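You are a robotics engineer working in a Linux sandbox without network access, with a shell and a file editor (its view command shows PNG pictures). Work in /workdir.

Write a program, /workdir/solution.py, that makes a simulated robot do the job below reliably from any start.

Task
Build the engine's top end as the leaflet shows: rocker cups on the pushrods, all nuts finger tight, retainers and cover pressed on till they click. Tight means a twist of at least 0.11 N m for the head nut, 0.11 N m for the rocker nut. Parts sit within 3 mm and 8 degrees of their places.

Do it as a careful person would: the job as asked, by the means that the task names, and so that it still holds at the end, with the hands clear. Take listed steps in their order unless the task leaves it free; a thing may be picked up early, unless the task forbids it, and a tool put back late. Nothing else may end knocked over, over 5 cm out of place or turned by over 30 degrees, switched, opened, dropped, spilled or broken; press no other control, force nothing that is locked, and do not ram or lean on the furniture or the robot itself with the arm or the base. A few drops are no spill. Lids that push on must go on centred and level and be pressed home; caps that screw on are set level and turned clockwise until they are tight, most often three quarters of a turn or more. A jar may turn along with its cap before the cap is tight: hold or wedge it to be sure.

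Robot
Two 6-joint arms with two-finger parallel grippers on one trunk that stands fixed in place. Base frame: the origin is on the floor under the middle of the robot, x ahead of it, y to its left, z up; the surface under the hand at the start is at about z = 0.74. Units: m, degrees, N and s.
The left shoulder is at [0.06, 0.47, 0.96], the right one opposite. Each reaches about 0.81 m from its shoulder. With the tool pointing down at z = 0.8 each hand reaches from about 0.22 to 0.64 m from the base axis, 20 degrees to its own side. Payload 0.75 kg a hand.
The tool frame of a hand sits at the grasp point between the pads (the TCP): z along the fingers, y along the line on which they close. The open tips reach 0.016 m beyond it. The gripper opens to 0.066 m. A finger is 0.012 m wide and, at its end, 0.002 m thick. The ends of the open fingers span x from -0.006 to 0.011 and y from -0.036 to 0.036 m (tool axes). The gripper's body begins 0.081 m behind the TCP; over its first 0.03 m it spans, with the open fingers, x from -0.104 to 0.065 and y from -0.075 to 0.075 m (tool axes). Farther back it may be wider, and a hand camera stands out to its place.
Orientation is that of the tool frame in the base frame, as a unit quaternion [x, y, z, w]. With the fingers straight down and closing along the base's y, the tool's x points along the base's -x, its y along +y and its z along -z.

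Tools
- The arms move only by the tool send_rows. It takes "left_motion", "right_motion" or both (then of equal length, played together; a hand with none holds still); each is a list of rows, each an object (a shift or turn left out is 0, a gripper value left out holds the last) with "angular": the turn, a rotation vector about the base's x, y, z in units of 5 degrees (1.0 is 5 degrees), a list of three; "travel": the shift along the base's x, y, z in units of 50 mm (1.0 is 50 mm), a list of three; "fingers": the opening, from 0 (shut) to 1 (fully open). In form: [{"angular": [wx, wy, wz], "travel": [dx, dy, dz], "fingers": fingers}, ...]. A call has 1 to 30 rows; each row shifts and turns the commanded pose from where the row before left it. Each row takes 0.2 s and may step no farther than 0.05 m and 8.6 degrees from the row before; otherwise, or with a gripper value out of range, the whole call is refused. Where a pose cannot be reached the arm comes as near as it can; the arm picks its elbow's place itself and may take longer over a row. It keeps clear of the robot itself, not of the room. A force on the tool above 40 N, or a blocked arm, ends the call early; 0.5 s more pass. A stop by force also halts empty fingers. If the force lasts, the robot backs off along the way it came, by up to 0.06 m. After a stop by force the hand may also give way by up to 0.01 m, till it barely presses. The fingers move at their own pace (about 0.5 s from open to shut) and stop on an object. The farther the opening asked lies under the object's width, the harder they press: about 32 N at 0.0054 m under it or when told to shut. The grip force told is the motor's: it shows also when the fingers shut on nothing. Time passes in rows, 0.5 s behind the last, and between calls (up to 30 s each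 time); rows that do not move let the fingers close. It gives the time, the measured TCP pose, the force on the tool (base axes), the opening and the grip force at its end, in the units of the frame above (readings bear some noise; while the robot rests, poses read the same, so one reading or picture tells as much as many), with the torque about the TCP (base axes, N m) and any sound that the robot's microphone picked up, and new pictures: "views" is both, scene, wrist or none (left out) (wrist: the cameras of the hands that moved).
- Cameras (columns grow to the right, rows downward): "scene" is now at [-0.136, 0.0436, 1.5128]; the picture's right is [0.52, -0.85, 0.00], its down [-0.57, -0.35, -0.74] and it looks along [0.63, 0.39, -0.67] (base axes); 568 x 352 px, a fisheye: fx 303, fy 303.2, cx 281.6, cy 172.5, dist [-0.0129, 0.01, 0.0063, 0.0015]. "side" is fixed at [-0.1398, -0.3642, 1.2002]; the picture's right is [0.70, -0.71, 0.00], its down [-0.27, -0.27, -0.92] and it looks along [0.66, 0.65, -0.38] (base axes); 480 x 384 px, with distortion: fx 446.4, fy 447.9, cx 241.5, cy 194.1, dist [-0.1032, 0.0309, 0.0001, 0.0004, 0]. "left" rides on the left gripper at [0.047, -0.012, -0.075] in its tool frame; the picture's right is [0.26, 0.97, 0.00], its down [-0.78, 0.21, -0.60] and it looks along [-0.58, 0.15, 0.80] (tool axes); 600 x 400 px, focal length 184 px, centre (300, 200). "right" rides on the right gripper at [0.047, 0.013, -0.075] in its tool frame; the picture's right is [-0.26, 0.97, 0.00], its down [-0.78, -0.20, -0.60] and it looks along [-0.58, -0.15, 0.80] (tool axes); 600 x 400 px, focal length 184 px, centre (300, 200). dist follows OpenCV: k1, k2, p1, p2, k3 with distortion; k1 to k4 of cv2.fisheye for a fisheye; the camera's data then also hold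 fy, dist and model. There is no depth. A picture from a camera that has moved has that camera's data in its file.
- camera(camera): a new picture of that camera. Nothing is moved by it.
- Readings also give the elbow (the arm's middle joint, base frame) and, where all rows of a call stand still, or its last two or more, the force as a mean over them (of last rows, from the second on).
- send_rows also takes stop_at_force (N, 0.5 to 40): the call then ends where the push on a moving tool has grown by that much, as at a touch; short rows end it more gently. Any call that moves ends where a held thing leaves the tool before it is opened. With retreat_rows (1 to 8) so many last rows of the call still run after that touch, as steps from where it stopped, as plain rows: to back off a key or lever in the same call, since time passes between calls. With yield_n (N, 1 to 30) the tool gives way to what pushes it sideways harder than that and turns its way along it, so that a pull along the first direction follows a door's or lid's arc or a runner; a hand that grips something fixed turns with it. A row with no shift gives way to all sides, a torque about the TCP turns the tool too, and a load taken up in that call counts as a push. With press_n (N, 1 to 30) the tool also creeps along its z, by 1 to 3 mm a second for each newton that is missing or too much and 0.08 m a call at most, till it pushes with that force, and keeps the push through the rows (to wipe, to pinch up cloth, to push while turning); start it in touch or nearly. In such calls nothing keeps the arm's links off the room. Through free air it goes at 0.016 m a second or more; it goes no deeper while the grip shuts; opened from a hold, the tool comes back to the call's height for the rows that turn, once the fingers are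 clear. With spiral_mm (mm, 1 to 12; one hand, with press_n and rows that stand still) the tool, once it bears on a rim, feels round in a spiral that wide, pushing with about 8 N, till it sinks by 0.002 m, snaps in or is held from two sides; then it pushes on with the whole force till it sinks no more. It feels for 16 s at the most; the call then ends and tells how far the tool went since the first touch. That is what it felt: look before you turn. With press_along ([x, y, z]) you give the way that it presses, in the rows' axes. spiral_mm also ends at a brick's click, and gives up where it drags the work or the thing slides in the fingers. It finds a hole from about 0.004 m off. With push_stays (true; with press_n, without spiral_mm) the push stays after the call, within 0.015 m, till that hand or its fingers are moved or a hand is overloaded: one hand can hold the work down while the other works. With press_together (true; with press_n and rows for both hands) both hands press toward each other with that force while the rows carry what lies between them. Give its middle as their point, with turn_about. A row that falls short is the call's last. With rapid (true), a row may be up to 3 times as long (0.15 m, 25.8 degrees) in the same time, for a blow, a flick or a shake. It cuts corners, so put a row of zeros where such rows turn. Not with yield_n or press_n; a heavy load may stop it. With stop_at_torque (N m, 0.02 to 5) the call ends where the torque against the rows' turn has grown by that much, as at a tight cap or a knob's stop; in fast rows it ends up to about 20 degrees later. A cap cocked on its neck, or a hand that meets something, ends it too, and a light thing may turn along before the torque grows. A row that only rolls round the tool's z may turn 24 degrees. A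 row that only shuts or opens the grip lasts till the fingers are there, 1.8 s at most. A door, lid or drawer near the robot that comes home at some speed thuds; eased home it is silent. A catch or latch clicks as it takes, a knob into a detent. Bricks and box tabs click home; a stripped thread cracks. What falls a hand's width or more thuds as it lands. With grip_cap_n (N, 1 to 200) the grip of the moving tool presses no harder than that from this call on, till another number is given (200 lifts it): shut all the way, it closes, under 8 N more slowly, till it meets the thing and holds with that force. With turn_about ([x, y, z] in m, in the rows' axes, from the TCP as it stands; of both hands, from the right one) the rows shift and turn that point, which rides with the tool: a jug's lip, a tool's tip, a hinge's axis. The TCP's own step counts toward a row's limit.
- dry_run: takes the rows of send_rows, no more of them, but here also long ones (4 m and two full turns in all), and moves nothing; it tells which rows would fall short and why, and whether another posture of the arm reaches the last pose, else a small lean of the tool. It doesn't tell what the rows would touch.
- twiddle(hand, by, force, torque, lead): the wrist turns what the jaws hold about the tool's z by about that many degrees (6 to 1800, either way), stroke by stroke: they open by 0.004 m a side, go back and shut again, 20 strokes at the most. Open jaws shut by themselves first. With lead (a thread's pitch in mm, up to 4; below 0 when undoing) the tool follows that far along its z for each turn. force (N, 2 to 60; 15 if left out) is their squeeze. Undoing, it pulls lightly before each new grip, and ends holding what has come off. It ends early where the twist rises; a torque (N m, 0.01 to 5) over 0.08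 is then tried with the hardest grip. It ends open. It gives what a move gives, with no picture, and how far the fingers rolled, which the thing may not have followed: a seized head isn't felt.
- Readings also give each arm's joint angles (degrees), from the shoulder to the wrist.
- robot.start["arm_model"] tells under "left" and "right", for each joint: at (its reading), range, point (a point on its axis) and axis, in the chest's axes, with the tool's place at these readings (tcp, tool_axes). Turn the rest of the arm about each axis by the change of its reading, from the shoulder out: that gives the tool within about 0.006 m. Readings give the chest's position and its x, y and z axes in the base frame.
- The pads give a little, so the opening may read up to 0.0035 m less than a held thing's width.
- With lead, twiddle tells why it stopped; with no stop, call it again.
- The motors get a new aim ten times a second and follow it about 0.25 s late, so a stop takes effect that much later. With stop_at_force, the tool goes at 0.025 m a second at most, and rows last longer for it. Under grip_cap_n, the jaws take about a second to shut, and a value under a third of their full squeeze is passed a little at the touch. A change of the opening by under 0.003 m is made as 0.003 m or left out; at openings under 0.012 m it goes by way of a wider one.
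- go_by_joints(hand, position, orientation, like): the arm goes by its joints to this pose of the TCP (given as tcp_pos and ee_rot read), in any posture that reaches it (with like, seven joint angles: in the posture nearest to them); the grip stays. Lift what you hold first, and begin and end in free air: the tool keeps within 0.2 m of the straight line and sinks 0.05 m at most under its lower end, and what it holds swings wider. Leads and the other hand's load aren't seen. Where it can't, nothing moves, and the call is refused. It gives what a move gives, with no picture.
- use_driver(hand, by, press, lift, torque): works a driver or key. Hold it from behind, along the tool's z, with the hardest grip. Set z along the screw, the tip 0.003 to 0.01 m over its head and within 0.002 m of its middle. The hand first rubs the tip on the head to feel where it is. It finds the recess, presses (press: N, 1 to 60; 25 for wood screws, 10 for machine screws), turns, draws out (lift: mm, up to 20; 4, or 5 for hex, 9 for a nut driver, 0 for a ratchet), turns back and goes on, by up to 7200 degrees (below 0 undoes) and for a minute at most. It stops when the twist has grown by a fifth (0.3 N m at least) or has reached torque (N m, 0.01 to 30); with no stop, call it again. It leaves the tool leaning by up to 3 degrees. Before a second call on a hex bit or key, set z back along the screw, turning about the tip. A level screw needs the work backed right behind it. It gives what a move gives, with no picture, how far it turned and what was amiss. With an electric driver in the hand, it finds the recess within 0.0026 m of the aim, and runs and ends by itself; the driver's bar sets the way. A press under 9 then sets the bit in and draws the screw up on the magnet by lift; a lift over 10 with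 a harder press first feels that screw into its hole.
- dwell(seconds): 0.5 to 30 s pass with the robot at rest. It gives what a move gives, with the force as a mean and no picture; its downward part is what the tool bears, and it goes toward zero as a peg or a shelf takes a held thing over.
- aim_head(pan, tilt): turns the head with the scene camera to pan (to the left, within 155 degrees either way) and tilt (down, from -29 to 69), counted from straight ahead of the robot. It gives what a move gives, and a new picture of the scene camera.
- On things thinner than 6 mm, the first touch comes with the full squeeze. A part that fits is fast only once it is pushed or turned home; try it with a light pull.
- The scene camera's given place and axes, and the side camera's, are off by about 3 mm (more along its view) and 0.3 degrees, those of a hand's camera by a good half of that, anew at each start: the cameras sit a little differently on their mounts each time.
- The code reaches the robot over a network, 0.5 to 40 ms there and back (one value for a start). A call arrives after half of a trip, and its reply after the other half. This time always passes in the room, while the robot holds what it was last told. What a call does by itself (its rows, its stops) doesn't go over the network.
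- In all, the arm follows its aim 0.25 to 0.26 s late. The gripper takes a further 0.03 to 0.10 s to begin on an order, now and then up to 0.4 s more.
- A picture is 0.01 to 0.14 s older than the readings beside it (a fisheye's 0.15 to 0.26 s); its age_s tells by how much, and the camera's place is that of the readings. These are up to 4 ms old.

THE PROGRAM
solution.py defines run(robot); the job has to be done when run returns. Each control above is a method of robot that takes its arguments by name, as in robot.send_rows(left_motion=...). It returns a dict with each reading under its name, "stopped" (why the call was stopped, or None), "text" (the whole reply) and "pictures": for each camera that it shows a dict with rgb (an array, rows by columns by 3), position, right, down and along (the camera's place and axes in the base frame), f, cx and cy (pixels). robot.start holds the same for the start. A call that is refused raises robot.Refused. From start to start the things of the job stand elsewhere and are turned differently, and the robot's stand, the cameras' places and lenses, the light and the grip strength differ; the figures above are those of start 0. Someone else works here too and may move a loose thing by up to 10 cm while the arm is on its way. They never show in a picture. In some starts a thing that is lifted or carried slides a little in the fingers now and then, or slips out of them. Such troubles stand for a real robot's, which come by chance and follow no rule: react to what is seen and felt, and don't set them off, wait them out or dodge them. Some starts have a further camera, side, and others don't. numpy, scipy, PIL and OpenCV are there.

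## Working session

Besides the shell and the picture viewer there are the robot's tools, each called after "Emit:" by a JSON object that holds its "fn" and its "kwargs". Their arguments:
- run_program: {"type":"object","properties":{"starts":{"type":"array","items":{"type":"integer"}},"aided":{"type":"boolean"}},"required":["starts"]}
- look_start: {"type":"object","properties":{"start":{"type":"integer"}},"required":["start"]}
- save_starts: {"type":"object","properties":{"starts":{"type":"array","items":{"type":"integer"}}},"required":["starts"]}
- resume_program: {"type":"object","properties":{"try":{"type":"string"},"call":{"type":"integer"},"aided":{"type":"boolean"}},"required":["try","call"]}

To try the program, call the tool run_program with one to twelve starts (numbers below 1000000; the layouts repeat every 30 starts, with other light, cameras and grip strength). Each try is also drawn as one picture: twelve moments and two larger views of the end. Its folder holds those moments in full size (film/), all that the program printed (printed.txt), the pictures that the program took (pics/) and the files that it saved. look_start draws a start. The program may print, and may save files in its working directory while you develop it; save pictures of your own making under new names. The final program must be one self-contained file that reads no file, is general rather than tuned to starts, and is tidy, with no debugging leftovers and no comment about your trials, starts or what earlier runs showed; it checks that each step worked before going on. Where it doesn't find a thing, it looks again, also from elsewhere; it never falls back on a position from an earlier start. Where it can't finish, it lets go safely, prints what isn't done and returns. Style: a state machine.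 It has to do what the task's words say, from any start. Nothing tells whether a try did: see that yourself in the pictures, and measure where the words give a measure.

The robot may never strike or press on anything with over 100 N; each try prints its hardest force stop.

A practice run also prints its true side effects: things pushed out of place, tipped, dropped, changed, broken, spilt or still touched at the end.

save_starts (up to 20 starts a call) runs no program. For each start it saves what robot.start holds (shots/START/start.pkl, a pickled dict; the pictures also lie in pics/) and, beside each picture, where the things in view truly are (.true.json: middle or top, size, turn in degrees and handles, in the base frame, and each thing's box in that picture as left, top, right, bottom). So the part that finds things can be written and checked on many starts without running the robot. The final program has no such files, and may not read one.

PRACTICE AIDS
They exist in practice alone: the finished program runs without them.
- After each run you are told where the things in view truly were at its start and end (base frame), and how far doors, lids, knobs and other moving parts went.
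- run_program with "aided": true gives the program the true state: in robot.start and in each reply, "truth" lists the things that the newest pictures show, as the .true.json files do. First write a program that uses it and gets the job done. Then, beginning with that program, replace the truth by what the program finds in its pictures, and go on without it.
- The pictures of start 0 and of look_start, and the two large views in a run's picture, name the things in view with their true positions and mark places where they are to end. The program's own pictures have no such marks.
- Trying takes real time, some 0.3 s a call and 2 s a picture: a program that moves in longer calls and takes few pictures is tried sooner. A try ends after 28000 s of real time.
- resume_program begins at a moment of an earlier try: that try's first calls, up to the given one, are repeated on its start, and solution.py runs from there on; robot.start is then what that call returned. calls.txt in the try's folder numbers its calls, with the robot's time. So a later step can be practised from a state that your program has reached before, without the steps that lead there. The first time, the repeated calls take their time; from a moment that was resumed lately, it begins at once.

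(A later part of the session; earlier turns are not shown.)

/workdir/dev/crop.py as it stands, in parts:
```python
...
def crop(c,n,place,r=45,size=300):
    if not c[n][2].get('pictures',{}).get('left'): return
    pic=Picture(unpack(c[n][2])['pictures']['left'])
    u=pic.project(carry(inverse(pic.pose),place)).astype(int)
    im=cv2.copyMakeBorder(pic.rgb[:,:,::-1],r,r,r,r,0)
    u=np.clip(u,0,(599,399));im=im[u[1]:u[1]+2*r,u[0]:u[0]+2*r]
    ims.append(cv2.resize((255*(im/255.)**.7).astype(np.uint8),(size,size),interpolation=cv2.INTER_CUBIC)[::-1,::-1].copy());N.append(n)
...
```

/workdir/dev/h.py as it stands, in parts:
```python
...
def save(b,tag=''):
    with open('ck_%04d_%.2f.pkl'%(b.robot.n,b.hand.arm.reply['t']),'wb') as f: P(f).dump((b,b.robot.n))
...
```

```bash
cd /workdir; cmp solution.py tmp/solution_v2.py && echo same; wc -l solution.py; ls runs | tail -15; ls runs/072_start122 | head; ls runs/072_start122/film
```

```text
same
2441 solution.py
069_start110
070_start110
071_start108
072_start122
072_start123
072_start124
072_start125
072_start126
072_start127
072_start128
072_start129
072_start130
072_start131
072_start132
072_start133
calls.txt
film
film.png
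pics
printed.txt
solution.py
00_0s.png
01_48s.png
02_106s.png
03_153s.png
04_218s.png
05_345s.png
06_485s.png
07_749s.png
08_882s.png
09_1033s.png
10_1272s.png
11_1412s.png
```

```bash
cd /workdir; python3 - <<'E'
from PIL import Image, ImageDraw
import glob
fs=sorted(glob.glob('runs/072_start*/film.png'))
print(len(fs))
W,H=480,300
m=Image.new('RGB',(W*4,H*3))
for i,f in enumerate(fs):
    im=Image.open(f).convert('RGB')
    c=im.crop((0,600,640,1000)).resize((W,H),Image.LANCZOS)
    ImageDraw.Draw(c).text((5,H-14),f.split('/')[1],fill=(255,255,0))
    m.paste(c,((i%4)*W,(i//4)*H))
m.save('tmp/end072.png')
E
```

```text
12
```

View /workdir/tmp/end072.png

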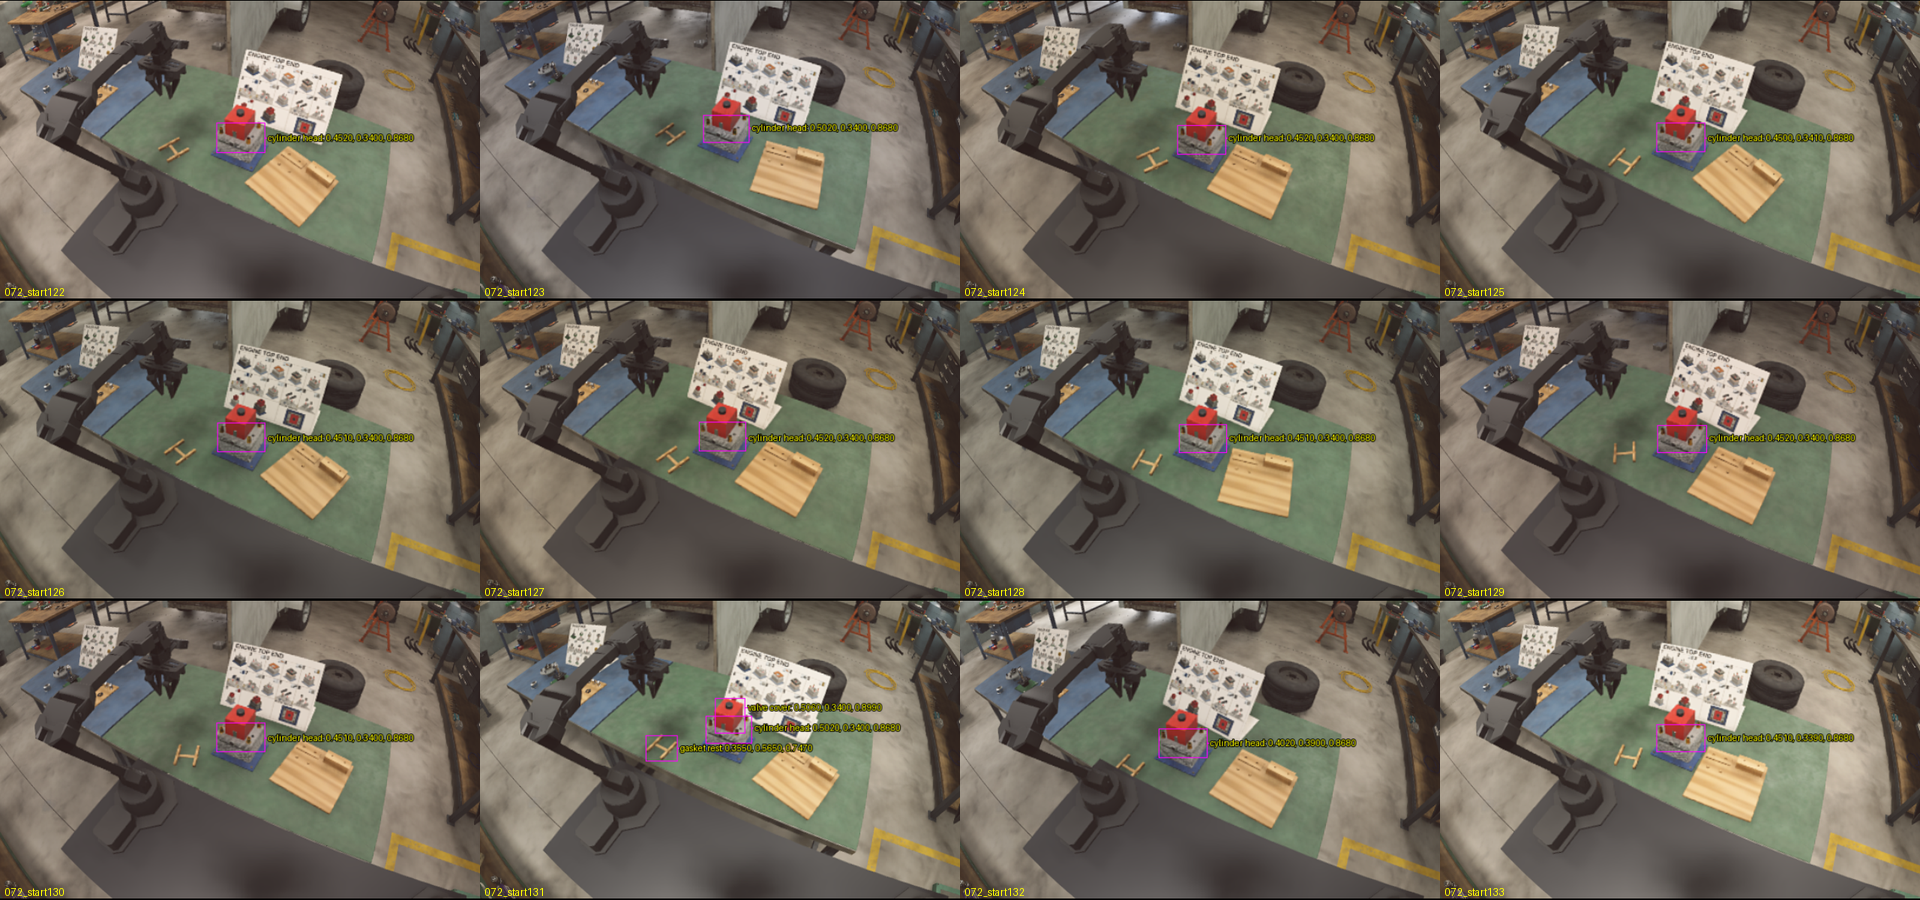

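```bash
cd /workdir; cat runs/072_start122/printed.txt | head -40; echo ----; head -5 runs/072_start122/calls.txt | cut -c1-300; echo; for d in runs/072_start*; do echo "$d clicks: $(grep -ci click $d/calls.txt) thud: $(grep -ci thud $d/calls.txt) crack: $(grep -ci crack $d/calls.txt)"; done; grep -n -i "click\|twist" solution.py | head -50
```

```text
The top end is built.
----
1 3.6 s send_rows
2 4.3 s go_by_joints
3 7.0 s send_rows
4 8.2 s aim_head
5 22.3 s camera

runs/072_start122 clicks: 0 thud: 0 crack: 0
runs/072_start123 clicks: 0 thud: 0 crack: 0
runs/072_start124 clicks: 0 thud: 0 crack: 0
runs/072_start125 clicks: 0 thud: 0 crack: 0
runs/072_start126 clicks: 0 thud: 0 crack: 0
runs/072_start127 clicks: 0 thud: 0 crack: 0
runs/072_start128 clicks: 0 thud: 0 crack: 0
runs/072_start129 clicks: 0 thud: 0 crack: 0
runs/072_start130 clicks: 0 thud: 0 crack: 0
runs/072_start131 clicks: 0 thud: 0 crack: 0
runs/072_start132 clicks: 0 thud: 0 crack: 0
runs/072_start133 clicks: 0 thud: 0 crack: 0
391:                 at=(0.0, 0.0), low=0.0, pinch=(3.3, 15.0), spare=12.0, force=200, tilt=0, weight=0.0, pitch=0.0, clicks=False,
412:        self.clicks = clicks                     # it is pressed on till it clicks
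413:        self.plain = not (pitch or clicks)       # it is only set in its place
430:             [("red", disc(40, 55), 1)], 28, low=75.5, pinch=(2.0, 10.0), spare=16.0, clicks=True, ups=(UP, SIDE, (1, 0, 0)))
437:RETAINER = Kind("retainer", Shape().rod(0, 0, 9.9, 0, 7.8, foot=True).ring(0, 0, 7.8, 3.5), 8, width=19.8, low=3.0, clicks=True,
825:        self.clicks = 0
840:        self.clicks += any(sound in str(reply.get("heard")) for sound in ("snap", "click"))
913:        """Pushes straight down till it clicks or the push has grown to force. Each joint's aim leads by as much
915:        start, clicks = self.q, self.clicks
921:            if not self.send(self.rows([aim]) + [{}] * 2) or self.clicks > clicks or self.reply["left_ft_force"][2] > force:
940:    def twist(self):
1882:        self.idle = []        # the wrist's twist while the nut runs freely
1921:        self.clicks = 0    # heard before the present part was taken up
2122:        self.clicks, job.until = self.arm.clicks, job.stop
2218:        near = max(job.until, 0) + (4.5 if job.kind.clicks else 3)
2223:        return "press" if job.kind.clicks else "release"
2312:        job.idle += [arm.twist()] * free
2325:        """Turns the nut on by small steps, till the wrist feels well over the twist asked for or the pads give way."""
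2328:        idle, gap, twists, best = max(np.median(job.idle or [0.04]), 0.0), arm.gap, [0.0], 0.0
2329:        while len(twists) < 32 and best < 1.6 * TIGHT and arm.gap < gap + 0.7:
2331:            twists.append(arm.twist() - idle)
2332:            best = np.mean(twists[-2:])
2344:        if self.arm.clicks == self.clicks:
2346:        self.job.fast = self.job.fast or self.arm.clicks > self.clicks
```

Emit:
{"fn": "run_program", "kwargs": {"starts": [134,135,136,137,138,139,140,141,142,143,144,145]}}

```text
start 134: the program ran to its end; ended at 1341 s after 598 calls; force stops 0; side effects: none; picture: runs/073_start134/film.png
truly, at the start (base frame, m): locating dowel middle [0.518, 0.158, 0.76], turned -89.0 degrees; locating dowel middle [0.518, 0.108, 0.76], turned -89.0 degrees; copper head gasket middle [0.383, 0.55, 0.755], turned -68.0 degrees; cylinder head middle [0.555, 0.559, 0.784], turned -97.0 degrees; valve spring middle [0.458, 0.157, 0.761], turned -89.0 degrees; engine pushrod middle [0.519, 0.038, 0.805], turned -89.0 degrees; rocker arm middle [0.431, 0.047, 0.757], turned -89.0 degrees; valve spring middle [0.458, 0.107, 0.761], turned -89.0 degrees; engine pushrod middle [0.52, -0.017, 0.805], turned -89.0 degrees; rocker arm middle [0.431, 0.002, 0.757], turned -89.0 degrees; head nut middle [0.338, 0.156, 0.761], turned -89.0 degrees; head nut middle [0.339, 0.098, 0.761], turned -89.0 degrees; head nut middle [0.339, 0.04, 0.761], turned -89.0 degrees; head nut middle [0.34, -0.018, 0.761], turned -89.0 degrees; spring retainer middle [0.398, 0.156, 0.754], turned -89.0 degrees; rocker nut middle [0.46, -0.04, 0.757], turned -89.0 degrees
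truly, at the end (base frame, m): locating dowel middle [0.445, 0.394, 0.824], turned -70.0 degrees; locating dowel middle [0.445, 0.286, 0.824], turned -39.0 degrees; copper head gasket middle [0.455, 0.34, 0.823], turned -90.0 degrees; cylinder head middle [0.451, 0.339, 0.868], turned -90.0 degrees; valve spring middle [0.431, 0.36, 0.871], turned -58.0 degrees; engine pushrod middle [0.481, 0.36, 0.841], turned -39.0 degrees; rocker arm middle [0.456, 0.361, 0.9], turned -91.0 degrees; valve spring middle [0.431, 0.318, 0.871], turned -49.0 degrees; engine pushrod middle [0.48, 0.319, 0.841], turned -40.0 degrees; rocker arm middle [0.456, 0.318, 0.9], turned -91.0 degrees; head nut middle [0.412, 0.394, 0.865], turned -92.0 degrees; head nut middle [0.498, 0.286, 0.865], turned -92.0 degrees; head nut middle [0.412, 0.286, 0.865], turned -110.0 degrees; head nut middle [0.498, 0.394, 0.865], turned -30.0 degrees; spring retainer middle [0.431, 0.36, 0.886], turned -55.0 degrees; rocker nut middle [0.455, 0.318, 0.912], turned -99.0 degrees
The top end is built.

start 135: the program ran to its end; ended at 1303 s after 572 calls; force stops 0; side effects: none; picture: runs/073_start135/film.png
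truly, at the start (base frame, m): locating dowel middle [0.531, 0.151, 0.76], turned -86.0 degrees; locating dowel middle [0.534, 0.101, 0.76], turned -86.0 degrees; copper head gasket middle [0.313, 0.544, 0.755], turned -74.0 degrees; cylinder head middle [0.538, 0.57, 0.784], turned -88.0 degrees; valve spring middle [0.471, 0.147, 0.761], turned -86.0 degrees; engine pushrod middle [0.539, 0.031, 0.805], turned -86.0 degrees; rocker arm middle [0.45, 0.035, 0.757], turned -86.0 degrees; valve spring middle [0.474, 0.097, 0.761], turned -86.0 degrees; engine pushrod middle [0.542, -0.024, 0.805], turned -86.0 degrees; rocker arm middle [0.453, -0.01, 0.757], turned -86.0 degrees; head nut middle [0.351, 0.139, 0.761], turned -86.0 degrees; head nut middle [0.355, 0.081, 0.761], turned -86.0 degrees; head nut middle [0.359, 0.023, 0.761], turned -86.0 degrees; head nut middle [0.362, -0.035, 0.761], turned -86.0 degrees; spring retainer middle [0.411, 0.143, 0.754], turned -86.0 degrees; rocker nut middle [0.484, -0.05, 0.757], turned -86.0 degrees
truly, at the end (base frame, m): locating dowel middle [0.445, 0.394, 0.824], turned -70.0 degrees; locating dowel middle [0.445, 0.286, 0.824], turned -53.0 degrees; copper head gasket middle [0.456, 0.339, 0.823], turned -90.0 degrees; cylinder head middle [0.452, 0.339, 0.868], turned -90.0 degrees; valve spring middle [0.432, 0.361, 0.871], turned -50.0 degrees; engine pushrod middle [0.482, 0.361, 0.841], turned -40.0 degrees; rocker arm middle [0.457, 0.36, 0.9], turned -91.0 degrees; valve spring middle [0.431, 0.317, 0.871], turned -60.0 degrees; engine pushrod middle [0.481, 0.318, 0.841], turned -170.0 degrees; rocker arm middle [0.456, 0.318, 0.9], turned -91.0 degrees; head nut middle [0.412, 0.394, 0.865],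 turned -92.0 degrees; head nut middle [0.498, 0.286, 0.865], turned -92.0 degrees; head nut middle [0.412, 0.286, 0.865], turned -102.0 degrees; head nut middle [0.498, 0.394, 0.865], turned -87.0 degrees; spring retainer middle [0.432, 0.36, 0.886], turned -60.0 degrees; rocker nut middle [0.456, 0.318, 0.912], turned -100.0 degrees
The top end is built.

start 136: the program ran to its end; ended at 1302 s after 574 calls; force stops 1, the hardest at 40 N; side effects: none; picture: runs/073_start136/film.png
truly, at the start (base frame, m): locating dowel middle [0.559, 0.13, 0.76], turned -105.0 degrees; locating dowel middle [0.546, 0.082, 0.76], turned -105.0 degrees; copper head gasket middle [0.305, 0.578, 0.755], turned -102.0 degrees; cylinder head middle [0.511, 0.569, 0.784], turned -99.0 degrees; valve spring middle [0.501, 0.145, 0.761], turned -105.0 degrees; engine pushrod middle [0.529, 0.014, 0.805], turned -105.0 degrees; rocker arm middle [0.446, 0.046, 0.757], turned -105.0 degrees; valve spring middle [0.488, 0.097, 0.761], turned -105.0 degrees; engine pushrod middle [0.515, -0.039, 0.805], turned -105.0 degrees; rocker arm middle [0.435, 0.002, 0.757], turned -105.0 degrees; head nut middle [0.385, 0.175, 0.761], turned -105.0 degrees; head nut middle [0.37, 0.119, 0.761], turned -105.0 degrees; head nut middle [0.355, 0.063, 0.761], turned -105.0 degrees; head nut middle [0.341, 0.007, 0.761], turned -105.0 degrees; spring retainer middle [0.443, 0.16, 0.754], turned -105.0 degrees; rocker nut middle [0.451, -0.046, 0.757], turned -105.0 degrees
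truly, at the end (base frame, m): locating dowel middle [0.445, 0.394, 0.824], turned -80.0 degrees; locating dowel middle [0.445, 0.286, 0.824], turned -73.0 degrees; copper head gasket middle [0.456, 0.339, 0.823], turned -90.0 degrees; cylinder head middle [0.452, 0.339, 0.868], turned -90.0 degrees; valve spring middle [0.432, 0.36, 0.871], turned -89.0 degrees; engine pushrod middle [0.482, 0.36, 0.841], turned -60.0 degrees; rocker arm middle [0.457, 0.361, 0.9], turned -91.0 degrees; valve spring middle [0.433, 0.318, 0.871], turned -80.0 degrees; engine pushrod middle [0.482, 0.319, 0.841], turned -49.0 degrees; rocker arm middle [0.458, 0.318, 0.9], turned -90.0 degrees; head nut middle [0.412, 0.394, 0.865], turned -30.0 degrees; head nut middle [0.498, 0.286, 0.865], turned -90.0 degrees; head nut middle [0.412, 0.286, 0.865], turned -110.0 degrees; head nut middle [0.498, 0.394, 0.865], turned -85.0 degrees; spring retainer middle [0.432, 0.36, 0.886], turned -93.0 degrees; rocker nut middle [0.456, 0.319, 0.912], turned -101.0 degrees
The top end is built.

start 137: the program ran to its end; ended at 1364 s after 587 calls; force stops 0; side effects: none; picture: runs/073_start137/film.png
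truly, at the start (base frame, m): locating dowel middle [0.535, 0.171, 0.76], turned -102.0 degrees; locating dowel middle [0.525, 0.122, 0.76], turned -102.0 degrees; copper head gasket middle [0.309, 0.468, 0.755], turned -93.0 degrees; cylinder head middle [0.495, 0.524, 0.784], turned -117.0 degrees; valve spring middle [0.477, 0.183, 0.761], turned -102.0 degrees; engine pushrod middle [0.511, 0.053, 0.805], turned -102.0 degrees; rocker arm middle [0.426, 0.081, 0.757], turned -102.0 degrees; valve spring middle [0.466, 0.134, 0.761], turned -102.0 degrees; engine pushrod middle [0.499, 0.0, 0.805], turned -102.0 degrees; rocker arm middle [0.417, 0.037, 0.757], turned -102.0 degrees; head nut middle [0.359, 0.208, 0.761], turned -102.0 degrees; head nut middle [0.347, 0.151, 0.761], turned -102.0 degrees; head nut middle [0.335, 0.094, 0.761], turned -102.0 degrees; head nut middle [0.323, 0.038, 0.761], turned -102.0 degrees; spring retainer middle [0.418, 0.195, 0.754], turned -102.0 degrees; rocker nut middle [0.436, -0.01, 0.757], turned -102.0 degrees
truly, at the end (base frame, m): locating dowel middle [0.445, 0.394, 0.824], turned -79.0 degrees; locating dowel middle [0.445, 0.286, 0.824], turned -60.0 degrees; copper head gasket middle [0.455, 0.34, 0.823], turned -90.0 degrees; cylinder head middle [0.451, 0.339, 0.868], turned -90.0 degrees; valve spring middle [0.431, 0.36, 0.871], turned -30.0 degrees; engine pushrod middle [0.481, 0.36, 0.841], turned -50.0 degrees; rocker arm middle [0.456, 0.361, 0.9], turned -91.0 degrees; valve spring middle [0.431, 0.318, 0.871], turned -61.0 degrees; engine pushrod middle [0.482, 0.318, 0.841], turned -50.0 degrees; rocker arm middle [0.456, 0.318, 0.9], turned -91.0 degrees; head nut middle [0.412, 0.394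, 0.865], turned -151.0 degrees; head nut middle [0.498, 0.286, 0.865], turned -101.0 degrees; head nut middle [0.412, 0.286, 0.865], turned -107.0 degrees; head nut middle [0.498, 0.394, 0.865], turned -88.0 degrees; spring retainer middle [0.431, 0.36, 0.886], turned 153.0 degrees; rocker nut middle [0.455, 0.318, 0.912], turned -99.0 degrees
carry: the rocker nut has left the fingers
The top end is built.

start 138: the program ran to its end; ended at 1383 s after 583 calls; force stops 0; side effects: none; picture: runs/073_start138/film.png
truly, at the start (base frame, m): locating dowel middle [0.514, 0.177, 0.76], turned -94.0 degrees; locating dowel middle [0.511, 0.127, 0.76], turned -94.0 degrees; copper head gasket middle [0.354, 0.516, 0.755], turned -96.0 degrees; cylinder head middle [0.522, 0.561, 0.784], turned -83.0 degrees; valve spring middle [0.454, 0.18, 0.761], turned -94.0 degrees; engine pushrod middle [0.507, 0.057, 0.805], turned -94.0 degrees; rocker arm middle [0.419, 0.072, 0.757], turned -94.0 degrees; valve spring middle [0.451, 0.131, 0.761], turned -94.0 degrees; engine pushrod middle [0.503, 0.002, 0.805], turned -94.0 degrees; rocker arm middle [0.416, 0.028, 0.757], turned -94.0 degrees; head nut middle [0.335, 0.188, 0.761], turned -94.0 degrees; head nut middle [0.331, 0.13, 0.761], turned -94.0 degrees; head nut middle [0.327, 0.072, 0.761], turned -94.0 degrees; head nut middle [0.324, 0.014, 0.761], turned -94.0 degrees; spring retainer middle [0.394, 0.184, 0.754], turned -94.0 degrees; rocker nut middle [0.442, -0.016, 0.757], turned -94.0 degrees
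truly, at the end (base frame, m): locating dowel middle [0.445, 0.394, 0.824], turned -89.0 degrees; locating dowel middle [0.445, 0.286, 0.824], turned -59.0 degrees; copper head gasket middle [0.455, 0.339, 0.823], turned -90.0 degrees; cylinder head middle [0.451, 0.34, 0.868], turned -89.0 degrees; valve spring middle [0.431, 0.36, 0.871], turned -100.0 degrees; engine pushrod middle [0.482, 0.361, 0.841], turned -50.0 degrees; rocker arm middle [0.457, 0.361, 0.9], turned -90.0 degrees; valve spring middle [0.432, 0.318, 0.871], turned -70.0 degrees; engine pushrod middle [0.482, 0.319, 0.841], turned -49.0 degrees; rocker arm middle [0.458, 0.319, 0.9], turned -87.0 degrees; head nut middle [0.412, 0.394, 0.865], turned -29.0 degrees; head nut middle [0.498, 0.286, 0.865], turned -94.0 degrees; head nut middle [0.412, 0.286, 0.865], turned -108.0 degrees; head nut middle [0.498, 0.394, 0.865], turned -88.0 degrees; spring retainer middle [0.431, 0.361, 0.886], turned -29.0 degrees; rocker nut middle [0.455, 0.319, 0.912], turned -102.0 degrees
lift: the rocker has left the fingers
The top end is built.

start 139: the program ran to its end; ended at 1407 s after 629 calls; force stops 0; side effects: none; picture: runs/073_start139/film.png
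truly, at the start (base frame, m): copper head gasket middle [0.307, 0.562, 0.755], turned -104.0 degrees; cylinder head middle [0.496, 0.571, 0.784], turned -72.0 degrees; valve spring middle [0.464, 0.154, 0.761], turned -113.0 degrees; engine pushrod middle [0.471, 0.02, 0.805], turned -113.0 degrees; rocker arm middle [0.394, 0.065, 0.757], turned -113.0 degrees; valve spring middle [0.444, 0.109, 0.761], turned -113.0 degrees; engine pushrod middle [0.449, -0.03, 0.805], turned -113.0 degrees; rocker arm middle [0.376, 0.023, 0.757], turned -113.0 degrees; head nut middle [0.354, 0.202, 0.761], turned -113.0 degrees; head nut middle [0.331, 0.149, 0.761], turned -113.0 degrees; head nut middle [0.308, 0.096, 0.761], turned -113.0 degrees; head nut middle [0.285, 0.042, 0.761], turned -113.0 degrees; spring retainer middle [0.409, 0.178, 0.754], turned -113.0 degrees; rocker nut middle [0.386, -0.026, 0.757], turned -113.0 degrees; spring retainer middle [0.389, 0.132, 0.754], turned -113.0 degrees; rocker nut middle [0.331, -0.003, 0.757], turned -113.0 degrees
truly, at the end (base frame, m): locating dowel middle [0.445, 0.286, 0.824], turned -59.0 degrees; copper head gasket middle [0.456, 0.34, 0.823], turned -90.0 degrees; cylinder head middle [0.45, 0.339, 0.868], turned -90.0 degrees; valve spring middle [0.43, 0.359, 0.871], turned -90.0 degrees; engine pushrod middle [0.481, 0.36, 0.841], turned -67.0 degrees; rocker arm middle [0.456, 0.36, 0.9], turned -91.0 degrees; valve spring middle [0.431, 0.317, 0.871], turned -82.0 degrees; engine pushrod middle [0.48, 0.318, 0.841], turned -69.0 degrees; rocker arm middle [0.457, 0.318, 0.9], turned -91.0 degrees; head nut middle [0.412, 0.394, 0.865], turned -153.0 degrees; head nut middle [0.498, 0.286, 0.865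], turned -95.0 degrees; head nut middle [0.412, 0.286, 0.865], turned -109.0 degrees; head nut middle [0.498, 0.394, 0.865], turned -89.0 degrees; spring retainer middle [0.43, 0.36, 0.886], turned -53.0 degrees; rocker nut middle [0.454, 0.318, 0.912], turned -98.0 degrees; spring retainer middle [0.43, 0.318, 0.886], turned -93.0 degrees
The top end is built.

start 140: the program ran to its end; ended at 1329 s after 575 calls; force stops 0; side effects: none; picture: runs/073_start140/film.png
truly, at the start (base frame, m): locating dowel middle [0.49, 0.157, 0.76], turned -102.0 degrees; locating dowel middle [0.48, 0.108, 0.76], turned -102.0 degrees; copper head gasket middle [0.324, 0.546, 0.755], turned -93.0 degrees; cylinder head middle [0.494, 0.546, 0.784], turned -107.0 degrees; valve spring middle [0.432, 0.17, 0.761], turned -102.0 degrees; engine pushrod middle [0.465, 0.04, 0.805], turned -102.0 degrees; rocker arm middle [0.381, 0.068, 0.757], turned -102.0 degrees; valve spring middle [0.421, 0.121, 0.761], turned -102.0 degrees; engine pushrod middle [0.453, -0.014, 0.805], turned -102.0 degrees; rocker arm middle [0.371, 0.024, 0.757], turned -102.0 degrees; head nut middle [0.314, 0.195, 0.761], turned -102.0 degrees; head nut middle [0.302, 0.139, 0.761], turned -102.0 degrees; head nut middle [0.29, 0.082, 0.761], turned -102.0 degrees; head nut middle [0.278, 0.025, 0.761], turned -102.0 degrees; spring retainer middle [0.373, 0.183, 0.754], turned -102.0 degrees; rocker nut middle [0.39, -0.023, 0.757], turned -102.0 degrees
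truly, at the end (base frame, m): locating dowel middle [0.445, 0.286, 0.824], turned -51.0 degrees; copper head gasket middle [0.454, 0.341, 0.823], turned -90.0 degrees; cylinder head middle [0.451, 0.341, 0.868], turned -90.0 degrees; valve spring middle [0.432, 0.362, 0.871], turned -100.0 degrees; engine pushrod middle [0.482, 0.362, 0.841], turned -69.0 degrees; rocker arm middle [0.458, 0.362, 0.9], turned -90.0 degrees; valve spring middle [0.432, 0.319, 0.871], turned -59.0 degrees; engine pushrod middle [0.481, 0.32, 0.841], turned -50.0 degrees; rocker arm middle [0.458, 0.319, 0.9], turned -90.0 degrees; head nut middle [0.412, 0.394, 0.865], turned -85.0 degrees; head nut middle [0.498, 0.286, 0.865], turned -96.0 degrees; head nut middle [0.412, 0.286, 0.865], turned -109.0 degrees; head nut middle [0.498, 0.394, 0.865], turned -87.0 degrees; spring retainer middle [0.431, 0.362, 0.886], turned -87.0 degrees; rocker nut middle [0.456, 0.32, 0.912], turned -97.0 degrees; spring retainer middle [0.432, 0.32, 0.886], turned -79.0 degrees
The top end is built.

start 141: the program ran to its end; ended at 1430 s after 638 calls; force stops 0; side effects: none; picture: runs/073_start141/film.png
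truly, at the start (base frame, m): locating dowel middle [0.5, 0.175, 0.76], turned -92.0 degrees; locating dowel middle [0.498, 0.125, 0.76], turned -92.0 degrees; copper head gasket middle [0.319, 0.517, 0.755], turned -104.0 degrees; cylinder head middle [0.471, 0.555, 0.784], turned -90.0 degrees; valve spring middle [0.44, 0.177, 0.761], turned -92.0 degrees; engine pushrod middle [0.495, 0.055, 0.805], turned -92.0 degrees; rocker arm middle [0.408, 0.068, 0.757], turned -92.0 degrees; valve spring middle [0.438, 0.127, 0.761], turned -92.0 degrees; engine pushrod middle [0.493, 0.0, 0.805], turned -92.0 degrees; rocker arm middle [0.406, 0.023, 0.757], turned -92.0 degrees; head nut middle [0.32, 0.182, 0.761], turned -92.0 degrees; head nut middle [0.318, 0.124, 0.761], turned -92.0 degrees; head nut middle [0.316, 0.066, 0.761], turned -92.0 degrees; head nut middle [0.314, 0.008, 0.761], turned -92.0 degrees; spring retainer middle [0.38, 0.179, 0.754], turned -92.0 degrees; rocker nut middle [0.433, -0.02, 0.757], turned -92.0 degrees
truly, at the end (base frame, m): locating dowel middle [0.445, 0.394, 0.824], turned -80.0 degrees; locating dowel middle [0.445, 0.286, 0.824], turned -57.0 degrees; copper head gasket middle [0.456, 0.34, 0.823], turned -90.0 degrees; cylinder head middle [0.451, 0.339, 0.868], turned -90.0 degrees; valve spring middle [0.432, 0.36, 0.871], turned -110.0 degrees; engine pushrod middle [0.48, 0.361, 0.841], turned -59.0 degrees; rocker arm middle [0.458, 0.36, 0.9], turned -90.0 degrees; valve spring middle [0.431, 0.318, 0.871], turned -59.0 degrees; engine pushrod middle [0.481, 0.319, 0.841], turned -49.0 degrees; rocker arm middle [0.457, 0.319, 0.9], turned -86.0 degrees; head nut middle [0.412, 0.394, 0.865], turned -91.0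 degrees; head nut middle [0.498, 0.286, 0.865], turned -91.0 degrees; head nut middle [0.412, 0.286, 0.865], turned -114.0 degrees; head nut middle [0.498, 0.394, 0.865], turned -87.0 degrees; spring retainer middle [0.431, 0.36, 0.886], turned -68.0 degrees; rocker nut middle [0.455, 0.318, 0.912], turned -103.0 degrees
The top end is built.

start 142: the program ran to its end; ended at 1432 s after 589 calls; force stops 0; side effects: none; picture: runs/073_start142/film.png
truly, at the start (base frame, m): copper head gasket middle [0.326, 0.478, 0.755], turned -117.0 degrees; cylinder head middle [0.517, 0.503, 0.784], turned -94.0 degrees; valve spring middle [0.44, 0.134, 0.761], turned -63.0 degrees; engine pushrod middle [0.548, 0.055, 0.805], turned -63.0 degrees; rocker arm middle [0.465, 0.023, 0.757], turned -63.0 degrees; valve spring middle [0.463, 0.09, 0.761], turned -63.0 degrees; engine pushrod middle [0.573, 0.006, 0.805], turned -63.0 degrees; rocker arm middle [0.485, -0.017, 0.757], turned -63.0 degrees; head nut middle [0.333, 0.079, 0.761], turned -63.0 degrees; head nut middle [0.359, 0.028, 0.761], turned -63.0 degrees; head nut middle [0.386, -0.024, 0.761], turned -63.0 degrees; head nut middle [0.412, -0.075, 0.761], turned -63.0 degrees; spring retainer middle [0.386, 0.107, 0.754], turned -63.0 degrees; rocker nut middle [0.53, -0.041, 0.757], turned -63.0 degrees; spring retainer middle [0.409, 0.062, 0.754], turned -63.0 degrees; rocker nut middle [0.476, -0.069, 0.757], turned -63.0 degrees
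truly, at the end (base frame, m): copper head gasket middle [0.455, 0.34, 0.823], turned -91.0 degrees; cylinder head middle [0.452, 0.34, 0.868], turned -90.0 degrees; valve spring middle [0.433, 0.361, 0.871], turned -42.0 degrees; engine pushrod middle [0.481, 0.36, 0.841], turned -32.0 degrees; rocker arm middle [0.457, 0.361, 0.9], turned -91.0 degrees; valve spring middle [0.432, 0.319, 0.871], turned -20.0 degrees; engine pushrod middle [0.482, 0.319, 0.841], turned -171.0 degrees; rocker arm middle [0.457, 0.319, 0.9], turned -91.0 degrees; head nut middle [0.412, 0.394, 0.865], turned -28.0 degrees; head nut middle [0.498, 0.286, 0.865], turned -32.0 degrees; head nut middle [0.412, 0.286, 0.865], turned -49.0 degrees; head nut middle [0.498, 0.394, 0.865], turned -36.0 degrees; spring retainer middle [0.432, 0.361, 0.886], turned -29.0 degrees; rocker nut middle [0.456, 0.319, 0.912], turned -36.0 degrees; spring retainer middle [0.432, 0.319, 0.886], turned -39.0 degrees; rocker nut middle [0.456, 0.361, 0.912], turned -31.0 degrees
lift: the head has left the fingers
The top end is built.

start 143: the program ran to its end; ended at 1463 s after 659 calls; force stops 0; side effects: none; picture: runs/073_start143/film.png
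truly, at the start (base frame, m): locating dowel middle [0.512, 0.184, 0.76], turned -83.0 degrees; locating dowel middle [0.518, 0.135, 0.76], turned -83.0 degrees; copper head gasket middle [0.374, 0.55, 0.755], turned -67.0 degrees; cylinder head middle [0.6, 0.523, 0.784], turned -91.0 degrees; valve spring middle [0.452, 0.177, 0.761], turned -83.0 degrees; engine pushrod middle [0.526, 0.065, 0.805], turned -83.0 degrees; rocker arm middle [0.437, 0.065, 0.757], turned -83.0 degrees; valve spring middle [0.458, 0.128, 0.761], turned -83.0 degrees; engine pushrod middle [0.532, 0.011, 0.805], turned -83.0 degrees; rocker arm middle [0.442, 0.02, 0.757], turned -83.0 degrees; head nut middle [0.333, 0.163, 0.761], turned -83.0 degrees; head nut middle [0.34, 0.106, 0.761], turned -83.0 degrees; head nut middle [0.347, 0.048, 0.761], turned -83.0 degrees; head nut middle [0.354, -0.009, 0.761], turned -83.0 degrees; spring retainer middle [0.393, 0.17, 0.754], turned -83.0 degrees; rocker nut middle [0.475, -0.018, 0.757], turned -83.0 degrees
truly, at the end (base frame, m): locating dowel middle [0.495, 0.286, 0.824], turned -37.0 degrees; copper head gasket middle [0.505, 0.339, 0.823], turned -90.0 degrees; cylinder head middle [0.502, 0.341, 0.868], turned -90.0 degrees; valve spring middle [0.482, 0.362, 0.871], turned -80.0 degrees; engine pushrod middle [0.531, 0.361, 0.841], turned -53.0 degrees; rocker arm middle [0.508, 0.363, 0.9], turned -92.0 degrees; valve spring middle [0.482, 0.32, 0.871], turned -60.0 degrees; engine pushrod middle [0.531, 0.32, 0.841], turned -39.0 degrees; rocker arm middle [0.507, 0.32, 0.9], turned -91.0 degrees; head nut middle [0.462, 0.394, 0.865], turned -86.0 degrees; head nut middle [0.548, 0.286, 0.865], turned -90.0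 degrees; head nut middle [0.462, 0.286, 0.865], turned -49.0 degrees; head nut middle [0.548, 0.394, 0.865], turned -31.0 degrees; spring retainer middle [0.482, 0.362, 0.886], turned -50.0 degrees; rocker nut middle [0.506, 0.32, 0.912], turned -103.0 degrees; spring retainer middle [0.482, 0.32, 0.886], turned -60.0 degrees
The top end is built.

start 144: the program ran to its end; ended at 960 s after 146 calls; force stops 1, the hardest at 40 N; side effects: none; picture: runs/073_start144/film.png
truly, at the start (base frame, m): copper head gasket middle [0.315, 0.583, 0.755], turned -75.0 degrees; cylinder head middle [0.511, 0.574, 0.784], turned -66.0 degrees; engine pushrod middle [0.511, -0.024, 0.805], turned -119.0 degrees; rocker arm middle [0.439, 0.028, 0.757], turned -119.0 degrees; valve spring middle [0.493, 0.067, 0.761], turned -119.0 degrees; engine pushrod middle [0.484, -0.072, 0.805], turned -119.0 degrees; rocker arm middle [0.417, -0.011, 0.757], turned -119.0 degrees; head nut middle [0.412, 0.169, 0.761], turned -119.0 degrees; head nut middle [0.384, 0.118, 0.761], turned -119.0 degrees; head nut middle [0.356, 0.068, 0.761], turned -119.0 degrees; head nut middle [0.327, 0.017, 0.761], turned -119.0 degrees; spring retainer middle [0.464, 0.14, 0.754], turned -119.0 degrees; rocker nut middle [0.421, -0.062, 0.757], turned -119.0 degrees; spring retainer middle [0.44, 0.096, 0.754], turned -119.0 degrees; rocker nut middle [0.369, -0.032, 0.757], turned -119.0 degrees; valve cover middle [0.46, 0.764, 0.785], turned -120.0 degrees
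truly, at the end (base frame, m): locating dowel middle [0.445, 0.394, 0.824], turned -90.0 degrees; locating dowel middle [0.445, 0.286, 0.824], turned -71.0 degrees; copper head gasket middle [0.408, 0.575, 0.748], turned -81.0 degrees; cylinder head middle [0.527, 0.574, 0.784], turned -71.0 degrees; valve spring middle [0.517, 0.111, 0.761], turned -119.0 degrees; engine pushrod middle [0.511, -0.024, 0.805], turned -119.0 degrees; rocker arm middle [0.439, 0.028, 0.757], turned -119.0 degrees; valve spring middle [0.493, 0.067, 0.761], turned -119.0 degrees; engine pushrod middle [0.484, -0.072, 0.805], turned -119.0 degrees; rocker arm middle [0.417, -0.011, 0.757], turned -119.0 degrees; head nut middle [0.412, 0.169, 0.761], turned -119.0 degrees; head nut middle [0.384, 0.118, 0.761], turned -119.0 degrees; head nut middle [0.356, 0.068, 0.761], turned -119.0 degrees; head nut middle [0.327, 0.017, 0.761], turned -119.0 degrees; spring retainer middle [0.464, 0.14, 0.754], turned -119.0 degrees; rocker nut middle [0.421, -0.062, 0.757], turned -119.0 degrees
carry: the gasket has left the fingers
grasp: the fingers missed the gasket
grasp: the fingers missed the gasket
grasp: the fingers missed the gasket
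approach: there is no way to grip the gasket as it seems to lie
grasp: the fingers missed the gasket
approach: there is no way to grip the gasket as it seems to lie
approach: there is no way to grip the gasket as it seems to lie
approach: there is no way to grip the gasket as it seems to lie
approach: there is no way to grip the gasket as it seems to lie
approach: there is no way to grip the gasket as it seems to lie
approach: there is no way to grip the gasket as it seems to lie
approach: there is no way to grip the gasket as it seems to lie
Not done: gasket, head, head nut, head nut, head nut, head nut, spring, spring, retainer, retainer, pushrod, pushrod, rocker, rocker, rocker nut, rocker nut, cover

start 145: the program ran to its end; ended at 1606 s after 621 calls; force stops 0; side effects: none; picture: runs/073_start145/film.png
truly, at the start (base frame, m): locating dowel middle [0.554, 0.15, 0.76], turned -88.0 degrees; locating dowel middle [0.556, 0.1, 0.76], turned -88.0 degrees; copper head gasket middle [0.417, 0.518, 0.755], turned -60.0 degrees; cylinder head middle [0.576, 0.526, 0.784], turned -86.0 degrees; valve spring middle [0.494, 0.147, 0.761], turned -88.0 degrees; engine pushrod middle [0.558, 0.03, 0.805], turned -88.0 degrees; rocker arm middle [0.47, 0.036, 0.757], turned -88.0 degrees; valve spring middle [0.496, 0.097, 0.761], turned -88.0 degrees; engine pushrod middle [0.561, -0.025, 0.805], turned -88.0 degrees; rocker arm middle [0.472, -0.009, 0.757], turned -88.0 degrees; head nut middle [0.374, 0.143, 0.761], turned -88.0 degrees; head nut middle [0.376, 0.085, 0.761], turned -88.0 degrees; head nut middle [0.378, 0.027, 0.761], turned -88.0 degrees; head nut middle [0.381, -0.031, 0.761], turned -88.0 degrees; spring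 retainer middle [0.434, 0.145, 0.754], turned -88.0 degrees; rocker nut middle [0.501, -0.049, 0.757], turned -88.0 degrees
truly, at the end (base frame, m): locating dowel middle [0.495, 0.286, 0.824], turned -60.0 degrees; copper head gasket middle [0.505, 0.339, 0.823], turned -90.0 degrees; cylinder head middle [0.502, 0.34, 0.868], turned -90.0 degrees; valve spring middle [0.482, 0.36, 0.871], turned -50.0 degrees; engine pushrod middle [0.532, 0.361, 0.841], turned -50.0 degrees; rocker arm middle [0.507, 0.361, 0.9], turned -91.0 degrees; valve spring middle [0.482, 0.318, 0.871], turned -60.0 degrees; engine pushrod middle [0.532, 0.319, 0.841], turned -159.0 degrees; rocker arm middle [0.507, 0.319, 0.9], turned -91.0 degrees; head nut middle [0.462, 0.394, 0.865], turned -91.0 degrees; head nut middle [0.548, 0.286, 0.865], turned -92.0 degrees; head nut middle [0.462, 0.286, 0.865], turned -111.0 degrees; head nut middle [0.548, 0.394, 0.865], turned -29.0 degrees; spring retainer middle [0.482, 0.361, 0.886], turned -44.0 degrees; rocker nut middle [0.506, 0.319, 0.912], turned -121.0 degrees; spring retainer middle [0.482, 0.319, 0.886], turned -59.0 degrees
carry: the head has left the fingers
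The top end is built.
```

View /workdir/runs/073_start144/film.png

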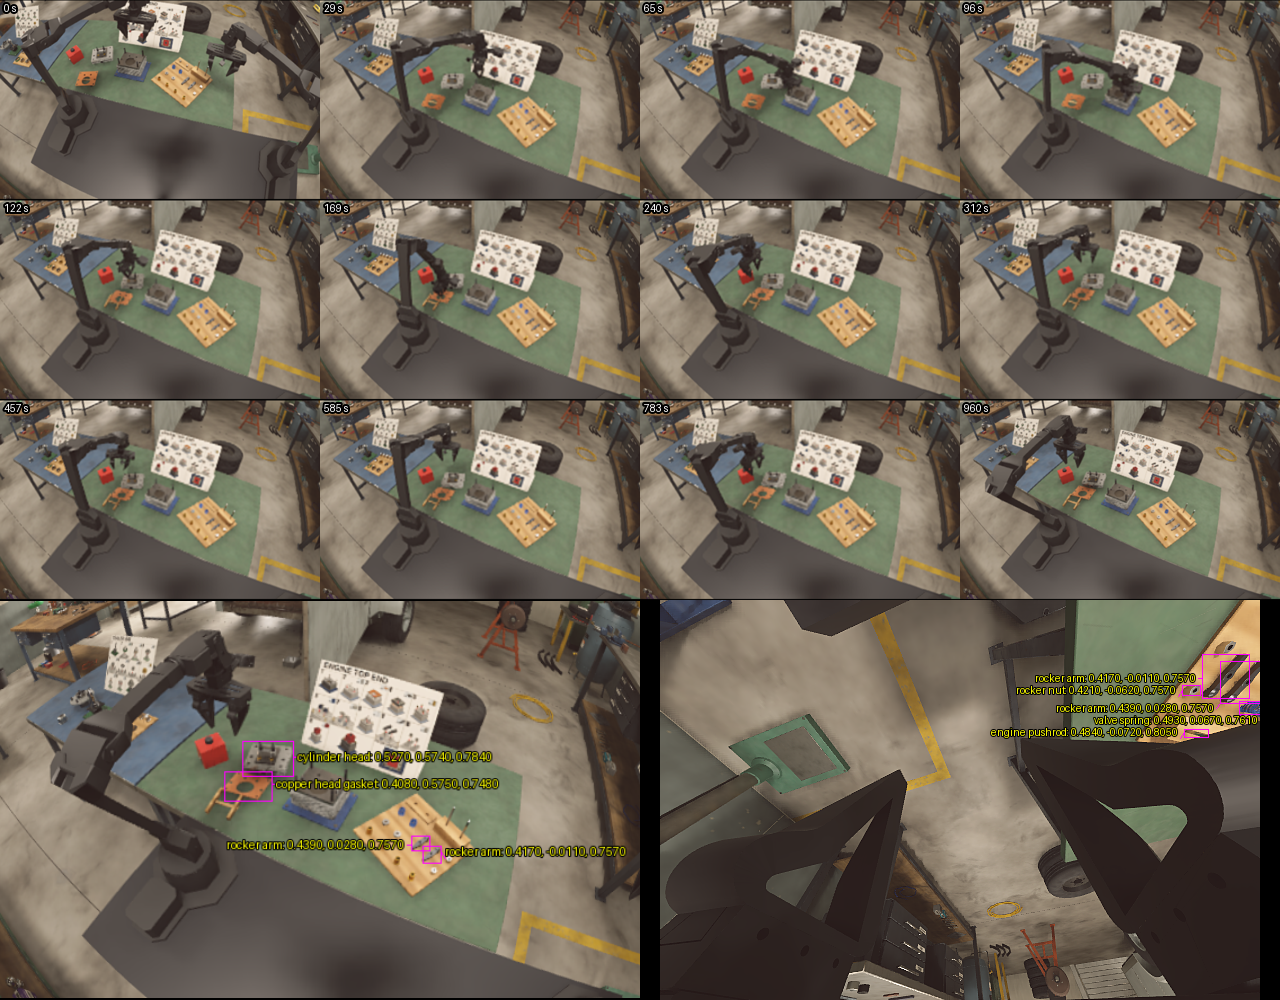

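```bash
cd /workdir; cat runs/073_start144/calls.txt | tr '\n' ';' | cut -c1-4200; echo; ls runs/073_start144/pics | wc -l; ls src dev; wc -l src/*
```

```text
1 3.2 s send_rows;2 3.9 s go_by_joints;3 7.4 s send_rows;4 8.6 s aim_head;5 20.8 s camera;6 24.0 s send_rows;7 24.0 s camera;8 28.8 s send_rows;9 32.5 s send_rows;10 37.6 s send_rows;11 41.2 s send_rows;12 46.3 s send_rows;13 48.1 s send_rows;14 49.4 s send_rows;15 51.2 s send_rows;16 52.2 s send_rows;17 54.5 s send_rows;18 59.8 s send_rows;19 62.4 s send_rows;20 63.9 s send_rows;21 65.5 s send_rows;22 67.0 s send_rows;23 68.0 s send_rows;24 70.2 s send_rows;25 76.5 s send_rows;26 78.4 s send_rows;27 80.2 s send_rows;28 81.2 s send_rows;29 83.5 s send_rows;30 87.6 s send_rows;31 90.2 s send_rows;32 91.6 s send_rows;33 92.9 s send_rows;34 94.3 s send_rows;35 95.9 s send_rows;36 97.4 s send_rows;37 98.9 s send_rows;38 99.9 s send_rows;39 101.8 s send_rows;40 108.9 s send_rows;41 110.6 s send_rows;42 112.6 s send_rows;43 114.3 s send_rows;44 115.9 s send_rows;45 118.2 s send_rows;46 122.0 s send_rows;47 122.7 s go_by_joints;48 123.4 s go_by_joints;49 124.3 s send_rows;50 126.2 s send_rows;51 131.9 s send_rows;52 142.0 s send_rows;53 159.4 s send_rows;54 162.4 s send_rows;55 164.4 s send_rows;56 166.1 s send_rows;57 167.8 s send_rows;58 169.5 s send_rows;59 175.1 s send_rows;60 175.8 s go_by_joints;61 176.8 s send_rows;62 178.9 s send_rows;63 185.9 s send_rows;64 188.8 s send_rows;65 190.9 s send_rows;66 192.9 s send_rows;67 194.8 s send_rows;68 196.6 s send_rows;69 202.2 s send_rows;70 202.9 s go_by_joints;71 203.8 s send_rows;72 205.9 s send_rows;73 208.4 s send_rows;74 213.6 s send_rows;75 222.1 s send_rows;76 240.0 s send_rows;77 255.6 s send_rows;78 257.8 s send_rows;79 276.3 s send_rows;80 291.6 s send_rows;81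 312.3 s send_rows;82 323.0 s send_rows;83 342.3 s send_rows;84 356.5 s send_rows;85 378.8 s send_rows;86 392.3 s send_rows;87 416.6 s send_rows;88 423.1 s send_rows;89 434.8 s send_rows;90 457.0 s send_rows;91 462.1 s send_rows;92 464.1 s send_rows;93 465.8 s send_rows;94 467.4 s send_rows;95 469.1 s send_rows;96 472.5 s send_rows;97 473.2 s go_by_joints;98 474.1 s send_rows;99 474.8 s go_by_joints;100 477.0 s send_rows;101 482.4 s send_rows;102 494.6 s send_rows;103 513.3 s send_rows;104 528.4 s send_rows;105 530.5 s send_rows;106 548.8 s send_rows;107 564.9 s send_rows;108 585.1 s send_rows;109 595.3 s send_rows;110 614.2 s send_rows;111 618.5 s send_rows;112 620.5 s send_rows;113 622.4 s send_rows;114 624.2 s send_rows;115 626.1 s send_rows;116 631.7 s send_rows;117 633.0 s go_by_joints;118 633.9 s send_rows;119 636.0 s send_rows;120 641.9 s send_rows;121 651.9 s send_rows;122 665.3 s send_rows;123 667.4 s send_rows;124 688.0 s send_rows;125 697.7 s send_rows;126 710.8 s send_rows;127 712.9 s send_rows;128 733.9 s send_rows;129 742.1 s send_rows;130 751.7 s send_rows;131 772.4 s send_rows;132 782.9 s send_rows;133 796.5 s send_rows;134 798.6 s send_rows;135 821.2 s send_rows;136 831.1 s send_rows;137 840.5 s send_rows;138 862.0 s send_rows;139 872.6 s send_rows;140 886.9 s send_rows;141 889.1 s send_rows;142 913.2 s send_rows;143 923.3 s send_rows;144 936.7 s send_rows;145 938.8 s send_rows;146 960.0 s send_rows;

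224
dev:
__pycache__
ba1.py
ba2.py
ba3.py
build.py
chk.py
crop.py
draw.py
ed.py
ex.py
fin.py
g.py
h.py
kin.py
lg.py
lint.py
mont.py
moved.py
nog.py
ov.py
par.py
plot.py
rec.py
rodfeed.py
rodstat.py
seg.sh
st.py
stub.sh
t1.py
t10.py
t11.py
t12.py
t13.py
t14.py
t15.py
t16.py
t17.py
t18.py
t19.py
t2.py
t20.py
t21.py
t22.py
t23.py
t24.py
t25.py
t26.py
t27.py
t28.py
t3.py
t4.py
t5.py
t6.py
t7.py
t8.py
t9.py
tr.py
tw.py
v.py
warn.py
x1.py
x10.py
x11.py
x12.py
x13.py
x14.py
x15.py
x16.py
x17.py
x18.py
x19.py
x2.py
x20.py
x21.py
x22.py
x23.py
x24.py
x25.py
x26.py
x27.py
x3.py
x4.py
x5.py
x6.py
x7.py
x8.py
x9.py

src:
a_math.py
b_shape.py
c_parts.py
d_vision.py
e_arm.py
f_world.py
g_find.py
h_hand.py
i_survey.py
j_plan.py
k_work.py
   116 src/a_math.py
   147 src/b_shape.py
   243 src/c_parts.py
   228 src/d_vision.py
   204 src/e_arm.py
   290 src/f_world.py
   130 src/g_find.py
   187 src/h_hand.py
   145 src/i_survey.py
   153 src/j_plan.py
   582 src/k_work.py
  2425 total
```

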